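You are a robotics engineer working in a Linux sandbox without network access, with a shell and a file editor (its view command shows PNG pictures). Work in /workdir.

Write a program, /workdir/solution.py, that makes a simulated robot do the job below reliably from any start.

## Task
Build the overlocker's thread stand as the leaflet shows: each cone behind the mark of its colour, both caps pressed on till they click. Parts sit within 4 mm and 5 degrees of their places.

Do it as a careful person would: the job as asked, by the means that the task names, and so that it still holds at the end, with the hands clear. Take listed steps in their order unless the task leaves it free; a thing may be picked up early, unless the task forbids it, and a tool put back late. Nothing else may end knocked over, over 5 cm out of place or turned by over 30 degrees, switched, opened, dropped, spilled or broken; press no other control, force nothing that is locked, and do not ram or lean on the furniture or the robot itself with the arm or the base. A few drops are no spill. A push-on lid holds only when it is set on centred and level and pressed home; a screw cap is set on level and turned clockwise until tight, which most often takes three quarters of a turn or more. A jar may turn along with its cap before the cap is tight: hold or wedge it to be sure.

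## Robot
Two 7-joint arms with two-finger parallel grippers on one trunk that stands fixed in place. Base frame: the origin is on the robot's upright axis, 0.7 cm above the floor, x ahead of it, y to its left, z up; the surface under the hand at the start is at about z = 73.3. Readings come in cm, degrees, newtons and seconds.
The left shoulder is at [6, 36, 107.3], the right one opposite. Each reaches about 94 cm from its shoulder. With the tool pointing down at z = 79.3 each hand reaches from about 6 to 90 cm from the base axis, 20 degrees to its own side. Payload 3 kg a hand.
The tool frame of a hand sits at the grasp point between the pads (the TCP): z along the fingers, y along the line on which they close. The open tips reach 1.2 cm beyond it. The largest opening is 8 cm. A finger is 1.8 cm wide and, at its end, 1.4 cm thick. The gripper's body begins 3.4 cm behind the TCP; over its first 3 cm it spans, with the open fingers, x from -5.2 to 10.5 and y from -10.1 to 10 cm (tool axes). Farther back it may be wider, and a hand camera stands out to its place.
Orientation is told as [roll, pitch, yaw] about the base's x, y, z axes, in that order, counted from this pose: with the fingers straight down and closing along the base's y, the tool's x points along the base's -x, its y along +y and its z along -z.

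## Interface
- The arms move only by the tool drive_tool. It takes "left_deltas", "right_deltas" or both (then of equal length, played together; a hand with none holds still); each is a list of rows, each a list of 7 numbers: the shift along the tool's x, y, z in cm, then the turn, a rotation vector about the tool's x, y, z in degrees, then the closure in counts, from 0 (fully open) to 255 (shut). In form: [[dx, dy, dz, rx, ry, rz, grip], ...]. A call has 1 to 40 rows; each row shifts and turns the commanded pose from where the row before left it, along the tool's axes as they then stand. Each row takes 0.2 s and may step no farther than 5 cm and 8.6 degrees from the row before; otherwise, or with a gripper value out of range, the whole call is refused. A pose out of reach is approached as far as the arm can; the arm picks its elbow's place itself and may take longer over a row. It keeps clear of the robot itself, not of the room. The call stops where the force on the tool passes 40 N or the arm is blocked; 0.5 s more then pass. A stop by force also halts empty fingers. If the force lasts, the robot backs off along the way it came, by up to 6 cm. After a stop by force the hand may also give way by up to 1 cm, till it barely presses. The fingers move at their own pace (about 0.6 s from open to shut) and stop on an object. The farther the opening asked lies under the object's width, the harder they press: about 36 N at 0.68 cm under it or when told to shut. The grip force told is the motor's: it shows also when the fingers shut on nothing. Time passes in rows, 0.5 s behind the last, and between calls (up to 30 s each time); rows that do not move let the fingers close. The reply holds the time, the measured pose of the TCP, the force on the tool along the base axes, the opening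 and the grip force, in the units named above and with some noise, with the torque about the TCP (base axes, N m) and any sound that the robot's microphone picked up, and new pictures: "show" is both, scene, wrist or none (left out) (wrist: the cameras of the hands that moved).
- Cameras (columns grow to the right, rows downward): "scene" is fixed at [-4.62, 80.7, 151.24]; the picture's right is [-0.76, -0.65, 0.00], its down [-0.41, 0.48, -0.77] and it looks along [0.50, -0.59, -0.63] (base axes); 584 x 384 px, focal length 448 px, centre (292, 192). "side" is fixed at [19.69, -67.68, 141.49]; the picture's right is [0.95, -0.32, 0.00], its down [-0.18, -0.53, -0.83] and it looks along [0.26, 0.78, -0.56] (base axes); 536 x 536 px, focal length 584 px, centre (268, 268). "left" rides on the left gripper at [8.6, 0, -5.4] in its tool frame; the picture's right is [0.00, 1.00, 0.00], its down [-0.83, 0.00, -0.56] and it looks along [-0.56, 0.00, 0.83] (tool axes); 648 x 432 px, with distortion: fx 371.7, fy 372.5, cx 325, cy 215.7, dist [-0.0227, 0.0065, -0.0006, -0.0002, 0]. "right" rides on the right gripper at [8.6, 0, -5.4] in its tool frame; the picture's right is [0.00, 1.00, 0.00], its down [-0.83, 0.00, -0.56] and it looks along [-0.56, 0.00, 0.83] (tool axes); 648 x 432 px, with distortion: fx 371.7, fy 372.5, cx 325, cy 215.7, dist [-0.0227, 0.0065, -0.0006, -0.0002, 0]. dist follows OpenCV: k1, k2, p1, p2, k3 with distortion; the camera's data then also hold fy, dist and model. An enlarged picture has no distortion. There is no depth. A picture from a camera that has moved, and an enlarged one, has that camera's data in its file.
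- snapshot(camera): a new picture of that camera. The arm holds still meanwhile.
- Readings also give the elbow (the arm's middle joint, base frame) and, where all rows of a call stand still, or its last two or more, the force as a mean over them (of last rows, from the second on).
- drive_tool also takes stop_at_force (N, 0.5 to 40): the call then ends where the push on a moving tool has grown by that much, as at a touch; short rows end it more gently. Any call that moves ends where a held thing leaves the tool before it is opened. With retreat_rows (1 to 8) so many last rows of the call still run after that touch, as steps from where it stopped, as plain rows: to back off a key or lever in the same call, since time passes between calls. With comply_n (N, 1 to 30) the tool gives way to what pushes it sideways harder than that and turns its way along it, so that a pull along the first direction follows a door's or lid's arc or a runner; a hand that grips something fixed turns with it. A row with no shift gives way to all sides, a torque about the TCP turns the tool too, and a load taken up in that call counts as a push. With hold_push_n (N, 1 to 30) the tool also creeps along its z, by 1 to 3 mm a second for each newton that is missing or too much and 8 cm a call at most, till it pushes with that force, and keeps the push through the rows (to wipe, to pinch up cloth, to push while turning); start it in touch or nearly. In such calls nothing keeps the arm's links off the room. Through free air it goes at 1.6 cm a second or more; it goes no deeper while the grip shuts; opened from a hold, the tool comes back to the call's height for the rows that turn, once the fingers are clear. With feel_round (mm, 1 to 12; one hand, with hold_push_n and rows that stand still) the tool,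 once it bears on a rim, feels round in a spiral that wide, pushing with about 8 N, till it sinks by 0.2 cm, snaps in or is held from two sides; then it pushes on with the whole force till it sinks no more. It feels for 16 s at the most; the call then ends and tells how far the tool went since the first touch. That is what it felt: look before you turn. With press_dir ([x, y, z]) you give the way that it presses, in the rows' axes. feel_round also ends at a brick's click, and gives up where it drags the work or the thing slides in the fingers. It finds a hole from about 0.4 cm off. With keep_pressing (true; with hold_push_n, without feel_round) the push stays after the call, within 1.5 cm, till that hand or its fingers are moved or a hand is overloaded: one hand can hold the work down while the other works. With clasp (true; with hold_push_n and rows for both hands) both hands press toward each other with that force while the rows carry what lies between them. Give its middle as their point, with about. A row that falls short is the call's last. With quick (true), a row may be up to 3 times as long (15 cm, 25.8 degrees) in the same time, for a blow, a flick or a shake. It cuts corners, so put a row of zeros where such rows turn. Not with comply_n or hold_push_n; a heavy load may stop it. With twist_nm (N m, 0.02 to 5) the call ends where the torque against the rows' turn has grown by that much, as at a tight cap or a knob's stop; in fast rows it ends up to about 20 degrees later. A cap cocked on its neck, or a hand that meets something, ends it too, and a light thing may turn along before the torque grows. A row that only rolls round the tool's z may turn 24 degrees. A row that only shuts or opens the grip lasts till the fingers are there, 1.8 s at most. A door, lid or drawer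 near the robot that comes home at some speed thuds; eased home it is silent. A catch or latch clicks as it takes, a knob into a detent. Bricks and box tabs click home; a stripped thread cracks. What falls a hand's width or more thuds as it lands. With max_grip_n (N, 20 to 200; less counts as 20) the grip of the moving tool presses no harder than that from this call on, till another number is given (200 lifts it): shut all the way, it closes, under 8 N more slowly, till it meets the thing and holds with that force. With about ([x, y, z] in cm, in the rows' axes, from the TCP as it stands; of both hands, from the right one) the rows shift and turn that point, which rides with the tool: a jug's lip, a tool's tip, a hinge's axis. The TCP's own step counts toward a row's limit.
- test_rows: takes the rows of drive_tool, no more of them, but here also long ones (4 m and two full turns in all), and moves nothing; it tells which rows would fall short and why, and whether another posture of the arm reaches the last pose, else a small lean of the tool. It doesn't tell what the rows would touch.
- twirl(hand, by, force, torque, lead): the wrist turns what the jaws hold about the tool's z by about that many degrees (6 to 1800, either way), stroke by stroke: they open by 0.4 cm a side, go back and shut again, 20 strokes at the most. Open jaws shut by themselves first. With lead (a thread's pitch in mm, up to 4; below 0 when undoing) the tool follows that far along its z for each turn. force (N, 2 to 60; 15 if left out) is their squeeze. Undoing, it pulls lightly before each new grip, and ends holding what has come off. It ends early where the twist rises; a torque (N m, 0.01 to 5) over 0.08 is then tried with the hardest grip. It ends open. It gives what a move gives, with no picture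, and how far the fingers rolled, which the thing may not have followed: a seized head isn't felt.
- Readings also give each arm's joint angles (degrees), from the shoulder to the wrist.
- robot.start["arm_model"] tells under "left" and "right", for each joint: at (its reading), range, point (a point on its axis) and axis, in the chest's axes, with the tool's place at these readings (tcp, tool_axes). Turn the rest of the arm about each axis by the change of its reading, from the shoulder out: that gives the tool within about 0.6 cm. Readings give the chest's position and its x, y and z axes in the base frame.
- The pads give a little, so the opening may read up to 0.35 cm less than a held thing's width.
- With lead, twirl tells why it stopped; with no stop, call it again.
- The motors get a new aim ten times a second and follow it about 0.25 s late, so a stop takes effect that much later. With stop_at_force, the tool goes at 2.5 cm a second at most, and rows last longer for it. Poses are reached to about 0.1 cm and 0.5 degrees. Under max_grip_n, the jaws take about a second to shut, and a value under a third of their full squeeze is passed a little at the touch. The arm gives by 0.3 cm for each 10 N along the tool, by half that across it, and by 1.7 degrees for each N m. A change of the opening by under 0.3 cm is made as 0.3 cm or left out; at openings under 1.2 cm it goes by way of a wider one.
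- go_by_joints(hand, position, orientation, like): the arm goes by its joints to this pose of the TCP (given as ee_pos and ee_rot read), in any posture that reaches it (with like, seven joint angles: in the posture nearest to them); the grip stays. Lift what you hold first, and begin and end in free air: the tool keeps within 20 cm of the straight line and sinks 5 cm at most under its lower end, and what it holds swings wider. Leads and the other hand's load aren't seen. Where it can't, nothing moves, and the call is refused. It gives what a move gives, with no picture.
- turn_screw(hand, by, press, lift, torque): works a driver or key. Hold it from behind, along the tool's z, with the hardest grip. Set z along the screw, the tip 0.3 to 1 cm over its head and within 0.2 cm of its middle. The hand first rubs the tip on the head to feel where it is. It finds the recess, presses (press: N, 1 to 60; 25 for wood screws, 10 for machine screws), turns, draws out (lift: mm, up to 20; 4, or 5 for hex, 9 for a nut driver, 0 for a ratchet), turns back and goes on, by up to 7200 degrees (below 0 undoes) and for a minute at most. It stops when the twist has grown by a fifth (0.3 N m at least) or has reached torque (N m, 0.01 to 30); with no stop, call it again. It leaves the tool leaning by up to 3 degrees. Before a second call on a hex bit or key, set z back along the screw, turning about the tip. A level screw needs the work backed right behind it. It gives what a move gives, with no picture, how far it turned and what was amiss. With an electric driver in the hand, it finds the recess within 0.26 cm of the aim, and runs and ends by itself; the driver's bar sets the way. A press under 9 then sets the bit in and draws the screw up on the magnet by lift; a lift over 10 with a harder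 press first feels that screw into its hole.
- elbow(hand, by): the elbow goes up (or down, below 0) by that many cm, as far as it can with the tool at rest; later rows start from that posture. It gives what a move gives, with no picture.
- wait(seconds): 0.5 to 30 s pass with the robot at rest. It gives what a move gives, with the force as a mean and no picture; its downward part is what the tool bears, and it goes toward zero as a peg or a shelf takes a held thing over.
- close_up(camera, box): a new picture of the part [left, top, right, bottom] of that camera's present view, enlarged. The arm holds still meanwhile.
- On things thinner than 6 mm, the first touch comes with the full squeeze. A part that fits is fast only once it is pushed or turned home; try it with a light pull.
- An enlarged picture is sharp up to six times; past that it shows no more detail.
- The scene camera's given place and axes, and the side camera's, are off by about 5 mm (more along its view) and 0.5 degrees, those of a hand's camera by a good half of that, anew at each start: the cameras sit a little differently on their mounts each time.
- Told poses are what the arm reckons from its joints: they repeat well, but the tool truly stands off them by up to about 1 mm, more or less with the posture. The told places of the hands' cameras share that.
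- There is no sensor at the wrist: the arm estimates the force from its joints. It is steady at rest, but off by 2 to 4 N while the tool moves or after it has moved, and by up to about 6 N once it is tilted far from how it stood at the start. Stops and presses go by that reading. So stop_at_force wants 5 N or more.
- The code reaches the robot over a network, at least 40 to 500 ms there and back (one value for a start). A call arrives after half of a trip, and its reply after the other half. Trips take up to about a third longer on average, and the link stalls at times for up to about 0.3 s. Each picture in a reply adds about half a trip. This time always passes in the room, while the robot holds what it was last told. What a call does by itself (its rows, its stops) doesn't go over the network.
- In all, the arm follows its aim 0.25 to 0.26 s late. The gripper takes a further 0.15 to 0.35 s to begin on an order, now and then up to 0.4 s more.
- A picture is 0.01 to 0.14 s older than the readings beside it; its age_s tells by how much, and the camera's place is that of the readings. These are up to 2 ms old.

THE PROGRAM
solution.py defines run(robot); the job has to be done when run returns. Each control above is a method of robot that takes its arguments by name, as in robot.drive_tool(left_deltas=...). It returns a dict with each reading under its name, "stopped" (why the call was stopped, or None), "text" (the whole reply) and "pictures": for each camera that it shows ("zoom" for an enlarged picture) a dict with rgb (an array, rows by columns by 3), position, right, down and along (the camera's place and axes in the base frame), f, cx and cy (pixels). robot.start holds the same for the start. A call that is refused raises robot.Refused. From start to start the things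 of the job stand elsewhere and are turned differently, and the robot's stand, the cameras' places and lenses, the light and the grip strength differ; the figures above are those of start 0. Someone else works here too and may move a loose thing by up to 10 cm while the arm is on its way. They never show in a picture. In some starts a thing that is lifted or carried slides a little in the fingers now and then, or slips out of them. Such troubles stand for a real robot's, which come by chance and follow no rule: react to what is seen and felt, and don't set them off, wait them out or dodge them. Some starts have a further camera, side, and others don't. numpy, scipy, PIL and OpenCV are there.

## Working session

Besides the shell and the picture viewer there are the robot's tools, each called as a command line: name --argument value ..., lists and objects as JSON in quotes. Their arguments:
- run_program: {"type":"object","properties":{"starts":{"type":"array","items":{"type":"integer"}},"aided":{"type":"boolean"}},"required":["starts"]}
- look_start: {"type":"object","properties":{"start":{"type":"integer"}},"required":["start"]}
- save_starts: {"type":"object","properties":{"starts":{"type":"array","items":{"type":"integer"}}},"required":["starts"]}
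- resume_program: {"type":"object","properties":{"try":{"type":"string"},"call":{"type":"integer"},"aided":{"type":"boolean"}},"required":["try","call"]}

Start 0 reads:
time_s: 0.0
left_ee_pos: [55.23, 30.89, 110.82]
left_ee_rot: [0.0, 0.0, 0.0]
left_wrist_force: [0.0, 0.0, 0.0]
left_moment: [0.0, 0.0, 0.0]
left_gripper_width: 8.0
left_finger_force: 0.0
left_joint angles: [1.0, -10.6, 4.7, 125.0, 0.9, 65.6, 5.2]
left_elbow: [8.31, 35.29, 139.88]
right_ee_pos: [57.97, -12.47, 105.03]
right_ee_rot: [0.0, 0.0, 0.0]
right_wrist_force: [0.0, 0.0, 0.0]
right_moment: [0.0, 0.0, 0.0]
right_gripper_width: 8.0
right_finger_force: 0.1
right_joint angles: [19.5, 5.0, 5.0, 115.5, -0.5, 59.6, 24.7]
right_elbow: [16.09, -31.71, 138.1]
chest position: [-0.0, -0.01, 107.29]
chest axes: [[1.0, 0.0, 0.0], [0.0, 1.0, 0.0], [0.0, 0.0, 1.0]]
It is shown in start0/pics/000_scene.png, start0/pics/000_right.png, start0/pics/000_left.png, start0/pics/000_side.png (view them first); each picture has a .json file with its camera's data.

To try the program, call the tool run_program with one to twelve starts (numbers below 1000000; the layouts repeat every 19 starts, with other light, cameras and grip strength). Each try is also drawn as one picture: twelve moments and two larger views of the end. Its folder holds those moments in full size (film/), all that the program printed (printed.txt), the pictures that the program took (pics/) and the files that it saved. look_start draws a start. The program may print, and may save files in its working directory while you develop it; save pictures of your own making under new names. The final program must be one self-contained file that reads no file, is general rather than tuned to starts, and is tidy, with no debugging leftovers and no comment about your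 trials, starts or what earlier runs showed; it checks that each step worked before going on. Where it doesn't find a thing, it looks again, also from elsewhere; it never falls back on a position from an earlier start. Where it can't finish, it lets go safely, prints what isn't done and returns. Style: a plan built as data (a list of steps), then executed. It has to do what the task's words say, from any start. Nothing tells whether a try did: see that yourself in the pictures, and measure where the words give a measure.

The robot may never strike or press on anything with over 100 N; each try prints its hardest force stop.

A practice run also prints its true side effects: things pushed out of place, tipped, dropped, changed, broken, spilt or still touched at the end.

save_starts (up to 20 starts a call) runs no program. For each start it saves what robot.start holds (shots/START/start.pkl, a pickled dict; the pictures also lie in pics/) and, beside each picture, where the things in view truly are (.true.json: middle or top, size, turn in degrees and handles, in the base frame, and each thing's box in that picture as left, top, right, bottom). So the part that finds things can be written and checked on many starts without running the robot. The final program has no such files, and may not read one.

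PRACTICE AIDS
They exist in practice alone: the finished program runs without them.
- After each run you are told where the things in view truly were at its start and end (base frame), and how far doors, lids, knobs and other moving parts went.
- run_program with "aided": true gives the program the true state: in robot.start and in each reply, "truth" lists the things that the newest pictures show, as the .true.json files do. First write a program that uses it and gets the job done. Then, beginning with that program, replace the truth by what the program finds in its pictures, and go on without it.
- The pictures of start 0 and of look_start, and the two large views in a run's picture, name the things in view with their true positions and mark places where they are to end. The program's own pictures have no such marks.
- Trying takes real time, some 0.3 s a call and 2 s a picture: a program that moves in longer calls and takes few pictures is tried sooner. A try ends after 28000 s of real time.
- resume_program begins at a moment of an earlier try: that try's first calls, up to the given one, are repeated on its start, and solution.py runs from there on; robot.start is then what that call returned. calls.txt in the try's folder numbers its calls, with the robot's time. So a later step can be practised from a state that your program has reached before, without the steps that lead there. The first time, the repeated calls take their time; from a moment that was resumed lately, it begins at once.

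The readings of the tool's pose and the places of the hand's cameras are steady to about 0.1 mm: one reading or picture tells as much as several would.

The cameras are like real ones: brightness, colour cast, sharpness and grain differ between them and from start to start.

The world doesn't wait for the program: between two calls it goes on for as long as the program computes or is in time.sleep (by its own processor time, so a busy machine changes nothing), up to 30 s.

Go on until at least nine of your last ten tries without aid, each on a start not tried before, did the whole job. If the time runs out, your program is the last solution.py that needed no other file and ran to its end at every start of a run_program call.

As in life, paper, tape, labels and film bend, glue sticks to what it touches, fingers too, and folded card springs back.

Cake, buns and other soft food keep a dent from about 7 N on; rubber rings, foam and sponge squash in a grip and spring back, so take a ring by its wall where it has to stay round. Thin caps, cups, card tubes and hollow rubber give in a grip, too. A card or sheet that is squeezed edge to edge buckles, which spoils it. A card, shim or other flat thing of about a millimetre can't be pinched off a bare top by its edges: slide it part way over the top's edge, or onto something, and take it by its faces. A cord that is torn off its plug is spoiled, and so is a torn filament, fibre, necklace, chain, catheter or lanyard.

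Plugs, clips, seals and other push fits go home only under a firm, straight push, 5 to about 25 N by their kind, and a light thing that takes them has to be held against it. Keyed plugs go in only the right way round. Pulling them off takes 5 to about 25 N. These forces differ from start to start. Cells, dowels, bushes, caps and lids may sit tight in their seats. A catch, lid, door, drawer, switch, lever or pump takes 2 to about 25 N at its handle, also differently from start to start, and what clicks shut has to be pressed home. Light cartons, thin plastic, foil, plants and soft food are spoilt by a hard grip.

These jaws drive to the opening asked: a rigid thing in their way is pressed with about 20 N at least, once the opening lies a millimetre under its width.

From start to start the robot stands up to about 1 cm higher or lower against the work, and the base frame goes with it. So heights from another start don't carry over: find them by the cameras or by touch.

```bash
cd /workdir; ls -laR . | head -50; for f in start0/pics/*.json; do echo $f; cat $f; echo; done; nproc; python3 -c "import cv2,scipy,numpy;print(cv2.__version__,scipy.__version__,numpy.__version__)"; pip list 2>/dev/null
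```

```text
.:
total 16
drwxr-xr-x  4 agent agent 4096 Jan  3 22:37 .
drwxr-xr-x 22 root  root  4096 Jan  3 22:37 ..
drwxr-xr-x  2 agent agent 4096 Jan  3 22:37 pics
drwxr-xr-x  3 agent agent 4096 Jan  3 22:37 start0

./pics:
total 8
drwxr-xr-x 2 agent agent 4096 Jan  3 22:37 .
drwxr-xr-x 4 agent agent 4096 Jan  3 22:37 ..

./start0:
total 12
drwxr-xr-x 3 agent agent 4096 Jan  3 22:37 .
drwxr-xr-x 4 agent agent 4096 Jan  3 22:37 ..
drwxr-xr-x 2 agent agent 4096 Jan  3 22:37 pics

./start0/pics:
total 1332
drwxr-xr-x 2 agent agent   4096 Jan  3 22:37 .
drwxr-xr-x 3 agent agent   4096 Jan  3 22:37 ..
-rw-r--r-- 1 agent agent    274 Jan  1  1970 000_left.json
-rw-r--r-- 1 agent agent 320224 Jan  1  1970 000_left.png
-rw-r--r-- 1 agent agent    273 Jan  1  1970 000_right.json
-rw-r--r-- 1 agent agent 284950 Jan  1  1970 000_right.png
-rw-r--r-- 1 agent agent    195 Jan  1  1970 000_scene.json
-rw-r--r-- 1 agent agent 321174 Jan  1  1970 000_scene.png
-rw-r--r-- 1 agent agent    194 Jan  1  1970 000_side.json
-rw-r--r-- 1 agent agent 402160 Jan  1  1970 000_side.png
start0/pics/000_left.json
{"position": [46.75, 31.02, 116.18], "right": [0.0009, 1.0, 0.0002], "down": [0.8267, -0.0009, 0.5626], "along": [0.5626, -0.0004, -0.8267], "f": 371.7, "cx": 325.0, "cy": 215.7, "fy": 372.5, "dist": [-0.0227, 0.0065, -0.0006, -0.0002, 0], "model": "radial", "age_s": 0.038}
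start0/pics/000_right.json
{"position": [49.35, -12.39, 110.48], "right": [0.0008, 1.0, -0.0], "down": [0.8266, -0.0006, 0.5628], "along": [0.5628, -0.0004, -0.8266], "f": 371.7, "cx": 325.0, "cy": 215.7, "fy": 372.5, "dist": [-0.0227, 0.0065, -0.0006, -0.0002, 0], "model": "radial", "age_s": 0.042}
start0/pics/000_scene.json
{"position": [-4.62, 80.7, 151.24], "right": [-0.7586, -0.6515, 0.0], "down": [-0.4131, 0.481, -0.7732], "along": [0.5038, -0.5866, -0.6341], "f": 448.5, "cx": 292.0, "cy": 192.0, "age_s": 0.049}
start0/pics/000_side.json
{"position": [19.69, -67.68, 141.49], "right": [0.9481, -0.318, 0.0], "down": [-0.1787, -0.5328, -0.8272], "along": [0.263, 0.7842, -0.562], "f": 583.7, "cx": 268.0, "cy": 268.0, "age_s": 0.091}
2
4.12.0 1.16.1 2.3.5
```

View /workdir/start0/pics/000_scene.png

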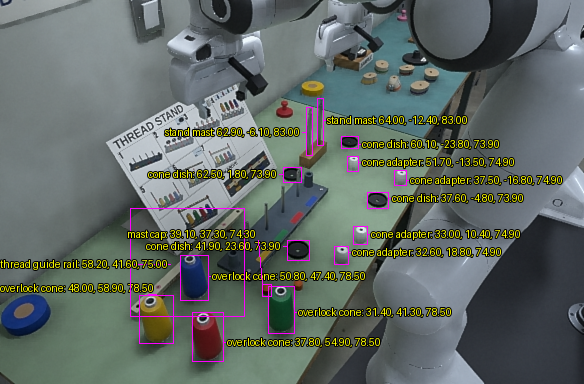

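View /workdir/start0/pics/000_right.png

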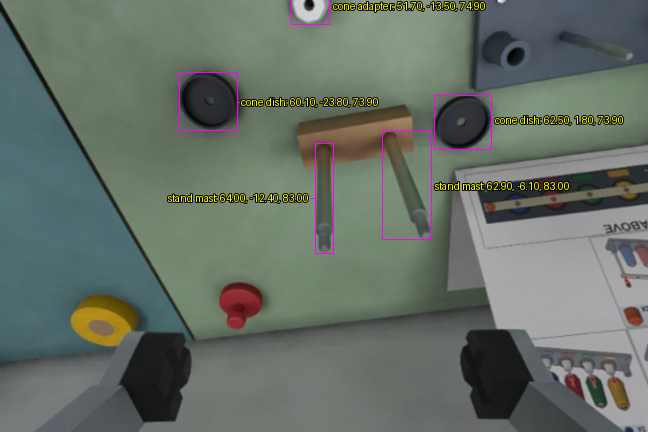

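View /workdir/start0/pics/000_left.png

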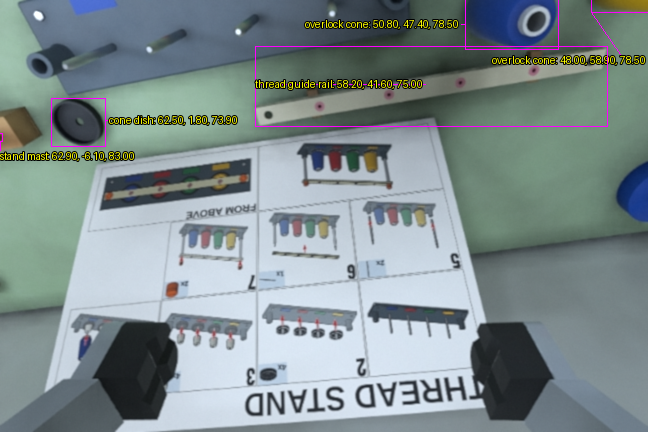

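View /workdir/start0/pics/000_side.png

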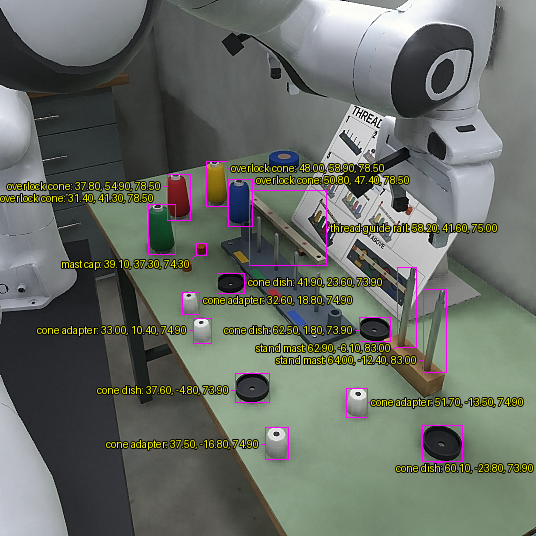

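save_starts --starts '[0,1,2,3,4,5,6,7,8]'

```text
shots/0: start.pkl, pics/000_scene.true.json, pics/000_right.true.json, pics/000_left.true.json, pics/000_side.true.json
shots/1: start.pkl, pics/000_scene.true.json, pics/000_right.true.json, pics/000_left.true.json, pics/000_side.true.json
shots/2: start.pkl, pics/000_scene.true.json, pics/000_right.true.json, pics/000_left.true.json, pics/000_side.true.json
shots/3: start.pkl, pics/000_scene.true.json, pics/000_right.true.json, pics/000_left.true.json, pics/000_side.true.json
shots/4: start.pkl, pics/000_scene.true.json, pics/000_right.true.json, pics/000_left.true.json, pics/000_side.true.json
shots/5: start.pkl, pics/000_scene.true.json, pics/000_right.true.json, pics/000_left.true.json, pics/000_side.true.json
shots/6: start.pkl, pics/000_scene.true.json, pics/000_right.true.json, pics/000_left.true.json, pics/000_side.true.json
shots/7: start.pkl, pics/000_scene.true.json, pics/000_right.true.json, pics/000_left.true.json, pics/000_side.true.json
shots/8: start.pkl, pics/000_scene.true.json, pics/000_right.true.json, pics/000_left.true.json, pics/000_side.true.json
```

```bash
cd /workdir; ls shots/0/pics; for f in shots/0/pics/*.true.json; do echo $f; cat $f; echo; done; python3 -c "
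import pickle
s=pickle.load(open('shots/0/start.pkl','rb'))
for k,v in s.items():
    if k=='pictures':
        for c,p in v.items(): print(c,{a:(b if a!='rgb' else b.shape) for a,b in p.items()})
    else: print(k,v)
"
```

```text
000_left.json
000_left.png
000_left.true.json
000_right.json
000_right.png
000_right.true.json
000_scene.json
000_scene.png
000_scene.true.json
000_side.json
000_side.png
000_side.true.json
shots/0/pics/000_left.true.json
{"time_s": 0.0, "things": [{"name": "cone dish", "centre": [41.9, 23.6, 73.9], "size": [5.4, 5.4, 1.2], "yaw": 18.0, "tilt": 0, "foot_top_z": [73.3, 74.5]}, {"name": "cone adapter", "centre": [32.6, 18.8, 74.9], "size": [3.3, 3.3, 3.2], "yaw": -53.0, "tilt": 0, "foot_top_z": [73.3, 76.5]}, {"name": "overlock cone", "centre": [48.0, 58.9, 78.5], "size": [5.4, 5.4, 10.5], "yaw": -104.0, "tilt": 0, "foot_top_z": [73.3, 83.8], "box": [591, -5, 650, 12]}, {"name": "cone dish", "centre": [60.1, -23.8, 73.9], "size": [5.4, 5.4, 1.2], "yaw": -92.0, "tilt": 0, "foot_top_z": [73.3, 74.5]}, {"name": "cone adapter", "centre": [51.7, -13.5, 74.9], "size": [3.3, 3.3, 3.2], "yaw": 61.0, "tilt": 0, "foot_top_z": [73.3, 76.5]}, {"name": "overlock cone", "centre": [31.4, 41.3, 78.5], "size": [5.4, 5.4, 10.5], "yaw": -162.0, "tilt": 0, "foot_top_z": [73.3, 83.8]}, {"name": "cone dish", "centre": [62.5, 1.8, 73.9], "size": [5.4, 5.4, 1.2], "yaw": -158.0, "tilt": 0, "foot_top_z": [73.3, 74.5], "box": [51, 98, 105, 146]}, {"name": "cone adapter", "centre": [33.0, 10.4, 74.9], "size": [3.3, 3.3, 3.2], "yaw": 169.0, "tilt": 0, "foot_top_z": [73.3, 76.5]}, {"name": "overlock cone", "centre": [37.8, 54.9, 78.5], "size": [5.4, 5.4, 10.5], "yaw": -104.0, "tilt": 0, "foot_top_z": [73.3, 83.8]}, {"name": "cone dish", "centre": [37.6, -4.8, 73.9], "size":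 [5.4, 5.4, 1.2], "yaw": 44.0, "tilt": 0, "foot_top_z": [73.3, 74.5]}, {"name": "cone adapter", "centre": [37.5, -16.8, 74.9], "size": [3.3, 3.3, 3.2], "yaw": 94.0, "tilt": 0, "foot_top_z": [73.3, 76.5]}, {"name": "overlock cone", "centre": [50.8, 47.4, 78.5], "size": [5.4, 5.4, 10.5], "yaw": -74.0, "tilt": 0, "foot_top_z": [73.3, 83.8], "box": [465, -6, 558, 49]}, {"name": "stand mast", "centre": [62.9, -6.1, 83.0], "size": [1.2, 1.2, 18.6], "yaw": -80.0, "tilt": 0, "foot_top_z": [73.7, 92.3], "box": [-2, 133, 2, 141]}, {"name": "stand mast", "centre": [64.0, -12.4, 83.0], "size": [1.2, 1.2, 18.6], "yaw": -80.0, "tilt": 0, "foot_top_z": [73.7, 92.3]}, {"name": "thread guide rail", "centre": [58.2, 41.6, 75.0], "size": [37.0, 2.0, 1.0], "yaw": -80.0, "tilt": 0, "foot_top_z": [74.5, 75.5], "box": [255, 46, 607, 126]}, {"name": "mast cap", "centre": [39.1, 37.3, 74.3], "size": [2.0, 2.0, 2.0], "yaw": 128.0, "tilt": 0, "foot_top_z": [73.3, 75.3]}]}
shots/0/pics/000_right.true.json
{"time_s": 0.0, "things": [{"name": "cone dish", "centre": [41.9, 23.6, 73.9], "size": [5.4, 5.4, 1.2], "yaw": 18.0, "tilt": 0, "foot_top_z": [73.3, 74.5]}, {"name": "cone adapter", "centre": [32.6, 18.8, 74.9], "size": [3.3, 3.3, 3.2], "yaw": -53.0, "tilt": 0, "foot_top_z": [73.3, 76.5]}, {"name": "overlock cone", "centre": [48.0, 58.9, 78.5], "size": [5.4, 5.4, 10.5], "yaw": -104.0, "tilt": 0, "foot_top_z": [73.3, 83.8]}, {"name": "cone dish", "centre": [60.1, -23.8, 73.9], "size": [5.4, 5.4, 1.2], "yaw": -92.0, "tilt": 0, "foot_top_z": [73.3, 74.5], "box": [179, 72, 237, 130]}, {"name": "cone adapter", "centre": [51.7, -13.5, 74.9], "size": [3.3, 3.3, 3.2], "yaw": 61.0, "tilt": 0, "foot_top_z": [73.3, 76.5], "box": [291, -6, 329, 24]}, {"name": "overlock cone", "centre": [31.4, 41.3, 78.5], "size":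 [5.4, 5.4, 10.5], "yaw": -162.0, "tilt": 0, "foot_top_z": [73.3, 83.8]}, {"name": "cone dish", "centre": [62.5, 1.8, 73.9], "size": [5.4, 5.4, 1.2], "yaw": -158.0, "tilt": 0, "foot_top_z": [73.3, 74.5], "box": [434, 95, 491, 149]}, {"name": "cone adapter", "centre": [33.0, 10.4, 74.9], "size": [3.3, 3.3, 3.2], "yaw": 169.0, "tilt": 0, "foot_top_z": [73.3, 76.5]}, {"name": "overlock cone", "centre": [37.8, 54.9, 78.5], "size": [5.4, 5.4, 10.5], "yaw": -104.0, "tilt": 0, "foot_top_z": [73.3, 83.8]}, {"name": "cone dish", "centre": [37.6, -4.8, 73.9], "size": [5.4, 5.4, 1.2], "yaw": 44.0, "tilt": 0, "foot_top_z": [73.3, 74.5]}, {"name": "cone adapter", "centre": [37.5, -16.8, 74.9], "size": [3.3, 3.3, 3.2], "yaw": 94.0, "tilt": 0, "foot_top_z": [73.3, 76.5]}, {"name": "overlock cone", "centre": [50.8, 47.4, 78.5], "size": [5.4, 5.4, 10.5], "yaw": -74.0, "tilt": 0, "foot_top_z": [73.3, 83.8]}, {"name": "stand mast", "centre": [62.9, -6.1, 83.0], "size": [1.2, 1.2, 18.6], "yaw": -80.0, "tilt": 0, "foot_top_z": [73.7, 92.3], "box": [382, 131, 431, 239]}, {"name": "stand mast", "centre": [64.0, -12.4, 83.0], "size": [1.2, 1.2, 18.6], "yaw": -80.0, "tilt": 0, "foot_top_z": [73.7, 92.3], "box": [315, 143, 333, 253]}, {"name": "thread guide rail", "centre": [58.2, 41.6, 75.0], "size": [37.0, 2.0, 1.0], "yaw": -80.0, "tilt": 0, "foot_top_z": [74.5, 75.5]}, {"name": "mast cap", "centre": [39.1, 37.3, 74.3], "size": [2.0, 2.0, 2.0], "yaw": 128.0, "tilt": 0, "foot_top_z": [73.3, 75.3]}]}
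shots/0/pics/000_scene.true.json
{"time_s": 0.0, "things": [{"name": "cone dish", "centre": [41.9, 23.6, 73.9], "size": [5.4, 5.4, 1.2], "yaw": 18.0, "tilt": 0, "foot_top_z": [73.3, 74.5], "box": [287, 240, 309, 260]}, {"name": "cone adapter", "centre": [32.6, 18.8, 74.9], "size": [3.3, 3.3, 3.2], "yaw": -53.0, "tilt": 0, "foot_top_z": [73.3, 76.5], "box": [334, 246, 348, 264]}, {"name": "overlock cone", "centre": [48.0, 58.9, 78.5], "size": [5.4, 5.4, 10.5], "yaw": -104.0, "tilt": 0, "foot_top_z": [73.3, 83.8], "box": [139, 295, 173, 343]}, {"name": "cone dish", "centre": [60.1, -23.8, 73.9], "size": [5.4, 5.4, 1.2], "yaw": -92.0, "tilt": 0, "foot_top_z": [73.3, 74.5], "box": [341, 136, 358, 148]}, {"name": "cone adapter", "centre": [51.7, -13.5, 74.9], "size": [3.3, 3.3, 3.2], "yaw": 61.0, "tilt": 0, "foot_top_z": [73.3, 76.5], "box": [347, 156, 358, 171]}, {"name": "overlock cone", "centre": [31.4, 41.3, 78.5], "size": [5.4, 5.4, 10.5], "yaw": -162.0, "tilt": 0, "foot_top_z": [73.3, 83.8], "box": [268, 286, 294, 333]}, {"name": "cone dish", "centre": [62.5, 1.8, 73.9], "size": [5.4, 5.4, 1.2], "yaw": -158.0, "tilt": 0, "foot_top_z": [73.3, 74.5], "box": [283, 167, 301, 182]}, {"name": "cone adapter", "centre": [33.0, 10.4, 74.9], "size": [3.3, 3.3, 3.2], "yaw": 169.0, "tilt": 0, "foot_top_z": [73.3, 76.5], "box": [353, 226, 367, 244]}, {"name": "overlock cone", "centre": [37.8, 54.9, 78.5], "size": [5.4, 5.4, 10.5], "yaw": -104.0, "tilt": 0, "foot_top_z": [73.3, 83.8], "box": [192, 312, 223, 361]}, {"name": "cone dish", "centre": [37.6, -4.8, 73.9], "size": [5.4, 5.4, 1.2], "yaw": 44.0, "tilt": 0, "foot_top_z": [73.3, 74.5], "box": [367, 192, 388, 208]}, {"name": "cone adapter", "centre": [37.5, -16.8, 74.9], "size": [3.3, 3.3, 3.2], "yaw": 94.0, "tilt": 0, "foot_top_z":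 [73.3, 76.5], "box": [394, 170, 406, 185]}, {"name": "overlock cone", "centre": [50.8, 47.4, 78.5], "size": [5.4, 5.4, 10.5], "yaw": -74.0, "tilt": 0, "foot_top_z": [73.3, 83.8], "box": [180, 255, 208, 300]}, {"name": "stand mast", "centre": [62.9, -6.1, 83.0], "size": [1.2, 1.2, 18.6], "yaw": -80.0, "tilt": 0, "foot_top_z": [73.7, 92.3], "box": [306, 107, 312, 155]}, {"name": "stand mast", "centre": [64.0, -12.4, 83.0], "size": [1.2, 1.2, 18.6], "yaw": -80.0, "tilt": 0, "foot_top_z": [73.7, 92.3], "box": [317, 98, 323, 145]}, {"name": "thread guide rail", "centre": [58.2, 41.6, 75.0], "size": [37.0, 2.0, 1.0], "yaw": -80.0, "tilt": 0, "foot_top_z": [74.5, 75.5], "box": [130, 208, 244, 316]}, {"name": "mast cap", "centre": [39.1, 37.3, 74.3], "size": [2.0, 2.0, 2.0], "yaw": 128.0, "tilt": 0, "foot_top_z": [73.3, 75.3], "box": [262, 284, 271, 296]}]}
shots/0/pics/000_side.true.json
{"time_s": 0.0, "things": [{"name": "cone dish", "centre": [41.9, 23.6, 73.9], "size": [5.4, 5.4, 1.2], "yaw": 18.0, "tilt": 0, "foot_top_z": [73.3, 74.5], "box": [217, 273, 244, 293]}, {"name": "cone adapter", "centre": [32.6, 18.8, 74.9], "size": [3.3, 3.3, 3.2], "yaw": -53.0, "tilt": 0, "foot_top_z": [73.3, 76.5], "box": [182, 292, 199, 314]}, {"name": "overlock cone", "centre": [48.0, 58.9, 78.5], "size": [5.4, 5.4, 10.5], "yaw": -104.0, "tilt": 0, "foot_top_z": [73.3, 83.8], "box": [206, 161, 227, 206]}, {"name": "cone dish", "centre": [60.1, -23.8, 73.9], "size": [5.4, 5.4, 1.2], "yaw": -92.0, "tilt": 0, "foot_top_z": [73.3, 74.5], "box": [422, 425, 462, 461]}, {"name": "cone adapter", "centre": [51.7, -13.5, 74.9], "size": [3.3, 3.3, 3.2], "yaw": 61.0, "tilt": 0, "foot_top_z": [73.3, 76.5], "box": [346, 388, 367, 417]}, {"name": "overlock cone", "centre": [31.4, 41.3, 78.5], "size": [5.4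, 5.4, 10.5], "yaw": -162.0, "tilt": 0, "foot_top_z": [73.3, 83.8], "box": [148, 204, 175, 254]}, {"name": "cone dish", "centre": [62.5, 1.8, 73.9], "size": [5.4, 5.4, 1.2], "yaw": -158.0, "tilt": 0, "foot_top_z": [73.3, 74.5], "box": [359, 317, 390, 341]}, {"name": "cone adapter", "centre": [33.0, 10.4, 74.9], "size": [3.3, 3.3, 3.2], "yaw": 169.0, "tilt": 0, "foot_top_z": [73.3, 76.5], "box": [193, 318, 211, 343]}, {"name": "overlock cone", "centre": [37.8, 54.9, 78.5], "size": [5.4, 5.4, 10.5], "yaw": -104.0, "tilt": 0, "foot_top_z": [73.3, 83.8], "box": [167, 174, 190, 220]}, {"name": "cone dish", "centre": [37.6, -4.8, 73.9], "size": [5.4, 5.4, 1.2], "yaw": 44.0, "tilt": 0, "foot_top_z": [73.3, 74.5], "box": [235, 373, 269, 402]}, {"name": "cone adapter", "centre": [37.5, -16.8, 74.9], "size": [3.3, 3.3, 3.2], "yaw": 94.0, "tilt": 0, "foot_top_z": [73.3, 76.5], "box": [265, 427, 288, 459]}, {"name": "overlock cone", "centre": [50.8, 47.4, 78.5], "size": [5.4, 5.4, 10.5], "yaw": -74.0, "tilt": 0, "foot_top_z": [73.3, 83.8], "box": [228, 179, 252, 226]}, {"name": "stand mast", "centre": [62.9, -6.1, 83.0], "size": [1.2, 1.2, 18.6], "yaw": -80.0, "tilt": 0, "foot_top_z": [73.7, 92.3], "box": [397, 267, 416, 347]}, {"name": "stand mast", "centre": [64.0, -12.4, 83.0], "size": [1.2, 1.2, 18.6], "yaw": -80.0, "tilt": 0, "foot_top_z": [73.7, 92.3], "box": [423, 289, 446, 372]}, {"name": "thread guide rail", "centre": [58.2, 41.6, 75.0], "size": [37.0, 2.0, 1.0], "yaw": -80.0, "tilt": 0, "foot_top_z": [74.5, 75.5], "box": [249, 190, 326, 265]}, {"name": "mast cap", "centre": [39.1, 37.3, 74.3], "size": [2.0, 2.0, 2.0], "yaw": 128.0, "tilt": 0, "foot_top_z": [73.3, 75.3], "box": [196, 243, 206, 255]}]}
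stopped None
text time_s: 0.0
left_ee_pos: [55.23, 30.89, 110.82]
left_ee_rot: [0.0, 0.0, 0.0]
left_wrist_force: [0.0, 0.0, 0.0]
left_moment: [0.0, 0.0, 0.0]
left_gripper_width: 8.0
left_finger_force: 0.0
left_joint angles: [1.0, -10.6, 4.7, 125.0, 0.9, 65.6, 5.2]
left_elbow: [8.31, 35.29, 139.88]
right_ee_pos: [57.97, -12.47, 105.03]
right_ee_rot: [0.0, 0.0, 0.0]
right_wrist_force: [0.0, 0.0, 0.0]
right_moment: [0.0, 0.0, 0.0]
right_gripper_width: 8.0
right_finger_force: 0.1
right_joint angles: [19.5, 5.0, 5.0, 115.5, -0.5, 59.6, 24.7]
right_elbow: [16.09, -31.71, 138.1]
chest position: [-0.0, -0.01, 107.29]
chest axes: [[1.0, 0.0, 0.0], [0.0, 1.0, 0.0], [0.0, 0.0, 1.0]]
time_s 0.0
left_ee_pos [55.23, 30.89, 110.82]
left_ee_rot [0.0, 0.0, 0.0]
left_wrist_force [0.0, 0.0, 0.0]
left_moment [0.0, 0.0, 0.0]
left_gripper_width 8.0
left_finger_force 0.0
left_joint angles [1.0, -10.6, 4.7, 125.0, 0.9, 65.6, 5.2]
left_elbow [8.31, 35.29, 139.88]
right_ee_pos [57.97, -12.47, 105.03]
right_ee_rot [0.0, 0.0, 0.0]
right_wrist_force [0.0, 0.0, 0.0]
right_moment [0.0, 0.0, 0.0]
right_gripper_width 8.0
right_finger_force 0.1
right_joint angles [19.5, 5.0, 5.0, 115.5, -0.5, 59.6, 24.7]
right_elbow [16.09, -31.71, 138.1]
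chest position [-0.0, -0.01, 107.29]
chest axes [[1.0, 0.0, 0.0], [0.0, 1.0, 0.0], [0.0, 0.0, 1.0]]
scene {'position': array([ -4.62,  80.7 , 151.24]), 'right': array([-0.7586, -0.6515,  0.    ]), 'down': array([-0.4131,  0.481 , -0.7732]), 'along': array([ 0.5038, -0.5866, -0.6341]), 'f': 448.5, 'cx': 292.0, 'cy': 192.0, 'age_s': 0.049, 'rgb': (384, 584, 3)}
right {'position': array([ 49.35, -12.39, 110.48]), 'right': array([ 8.e-04,  1.e+00, -0.e+00]), 'down': array([ 8.266e-01, -6.000e-04,  5.628e-01]), 'along': array([ 5.628e-01, -4.000e-04, -8.266e-01]), 'f': 371.7, 'cx': 325.0, 'cy': 215.7, 'fy': 372.5, 'dist': array([-0.0227,  0.0065, -0.0006, -0.0002,  0.    ]), 'model': 'radial', 'age_s': 0.042, 'rgb': (432, 648, 3)}
left {'position': array([ 46.75,  31.02, 116.18]), 'right': array([9.e-04, 1.e+00, 2.e-04]), 'down': array([ 0.8267, -0.0009,  0.5626]), 'along': array([ 5.626e-01, -4.000e-04, -8.267e-01]), 'f': 371.7, 'cx': 325.0, 'cy': 215.7, 'fy': 372.5, 'dist': array([-0.0227,  0.0065, -0.0006, -0.0002,  0.    ]), 'model': 'radial', 'age_s': 0.038, 'rgb': (432, 648, 3)}
side {'position': array([ 19.69, -67.68, 141.49]), 'right': array([ 0.9481, -0.318 ,  0.    ]), 'down': array([-0.1787, -0.5328, -0.8272]), 'along': array([ 0.263 ,  0.7842, -0.562 ]), 'f': 583.7, 'cx': 268.0, 'cy': 268.0, 'age_s': 0.091, 'rgb': (536, 536, 3)}
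arm_model {'left': {'at': [0.99, -10.6, 4.67, 124.97, 0.92, 65.61, 5.17], 'range': [[-164.0, 164.0], [-99.0, 99.0], [-164.0, 164.0], [6.0, 174.0], [-164.0, 164.0], [-33.0, 179.0], [-209.0, 119.0]], 'point': [[6.0, 36.0, 0.0], [6.0, 36.0, 0.0], [0.19, 36.1, 31.06], [8.26, 35.29, 32.57], [46.46, 31.68, 24.22], [46.46, 31.68, 24.22], [55.23, 30.88, 13.52]], 'axis': [[0.0, 0.0, -1.0], [0.0173, 0.9999, 0.0], [0.1839, -0.0032, -0.9829], [0.0973, 0.9951, 0.015], [-0.9069, 0.0825, 0.4131], [0.0907, 0.9959, 0.0003], [0.0001, -0.0003, 1.0]], 'slides': [False, False, False, False, False, False, False], 'tcp': [55.23, 30.89, 3.52], 'tool_axes': [[-1.0, 0.0006, 0.0001], [0.0006, 1.0, 0.0003], [-0.0001, 0.0003, -1.0]]}, 'right': {'at': [19.51, 4.97, 4.97, 115.48, -0.48, 59.56, 24.73], 'range': [[-164.0, 164.0], [-99.0, 99.0], [-164.0, 164.0], [6.0, 174.0], [-164.0, 164.0], [-33.0, 179.0], [-209.0, 119.0]], 'point': [[6.0, -36.0, 0.0], [6.0, -36.0, 0.0], [8.58, -35.09, 31.48], [16.06, -31.68, 30.77], [49.96, -16.15, 18.44], [49.96, -16.15, 18.44], [57.96, -12.47, 7.74]], 'axis': [[0.0, 0.0, 1.0], [-0.334, 0.9426, 0.0], [0.0816, 0.0289, 0.9962], [-0.4141, 0.9102, 0.0075], [0.7833, 0.3606, -0.5064], [-0.418, 0.9084, 0.0003], [0.0001, 0.0003, -1.0]], 'slides': [False, False, False, False, False, False, False], 'tcp': [57.96, -12.46, -2.26], 'tool_axes': [[-1.0, 0.0003, -0.0001], [0.0003, 1.0, 0.0003], [0.0001, 0.0003, -1.0]]}}
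```

```bash
cd /workdir; mkdir -p v; cat > mont.py <<'E'
import sys,cv2,numpy as np
def mont(ims,cols,out,scale=1):
    ims=[cv2.imread(i) if isinstance(i,str) else i for i in ims]
    ims=[cv2.resize(i,None,fx=scale,fy=scale,interpolation=cv2.INTER_AREA if scale<1 else cv2.INTER_CUBIC) for i in ims]
    h=max(i.shape[0] for i in ims);w=max(i.shape[1] for i in ims)
    rows=(len(ims)+cols-1)//cols
    M=np.zeros((rows*h,cols*w,3),np.uint8)
    for k,i in enumerate(ims):
        r,c=divmod(k,cols);M[r*h:r*h+i.shape[0],c*w:c*w+i.shape[1]]=i
    cv2.imwrite(out,M)
if __name__=='__main__':
    mont(sys.argv[4:],int(sys.argv[2]),sys.argv[1],float(sys.argv[3]))
E
python3 mont.py v/a.png 3 1 shots/*/pics/000_scene.png; python3 mont.py v/b.png 3 1 shots/*/pics/000_side.png;  python3 mont.py v/c.png 3 1 shots/*/pics/000_left.png; python3 mont.py v/d.png 3 1 shots/*/pics/000_right.png
```

```text
(no output)
```

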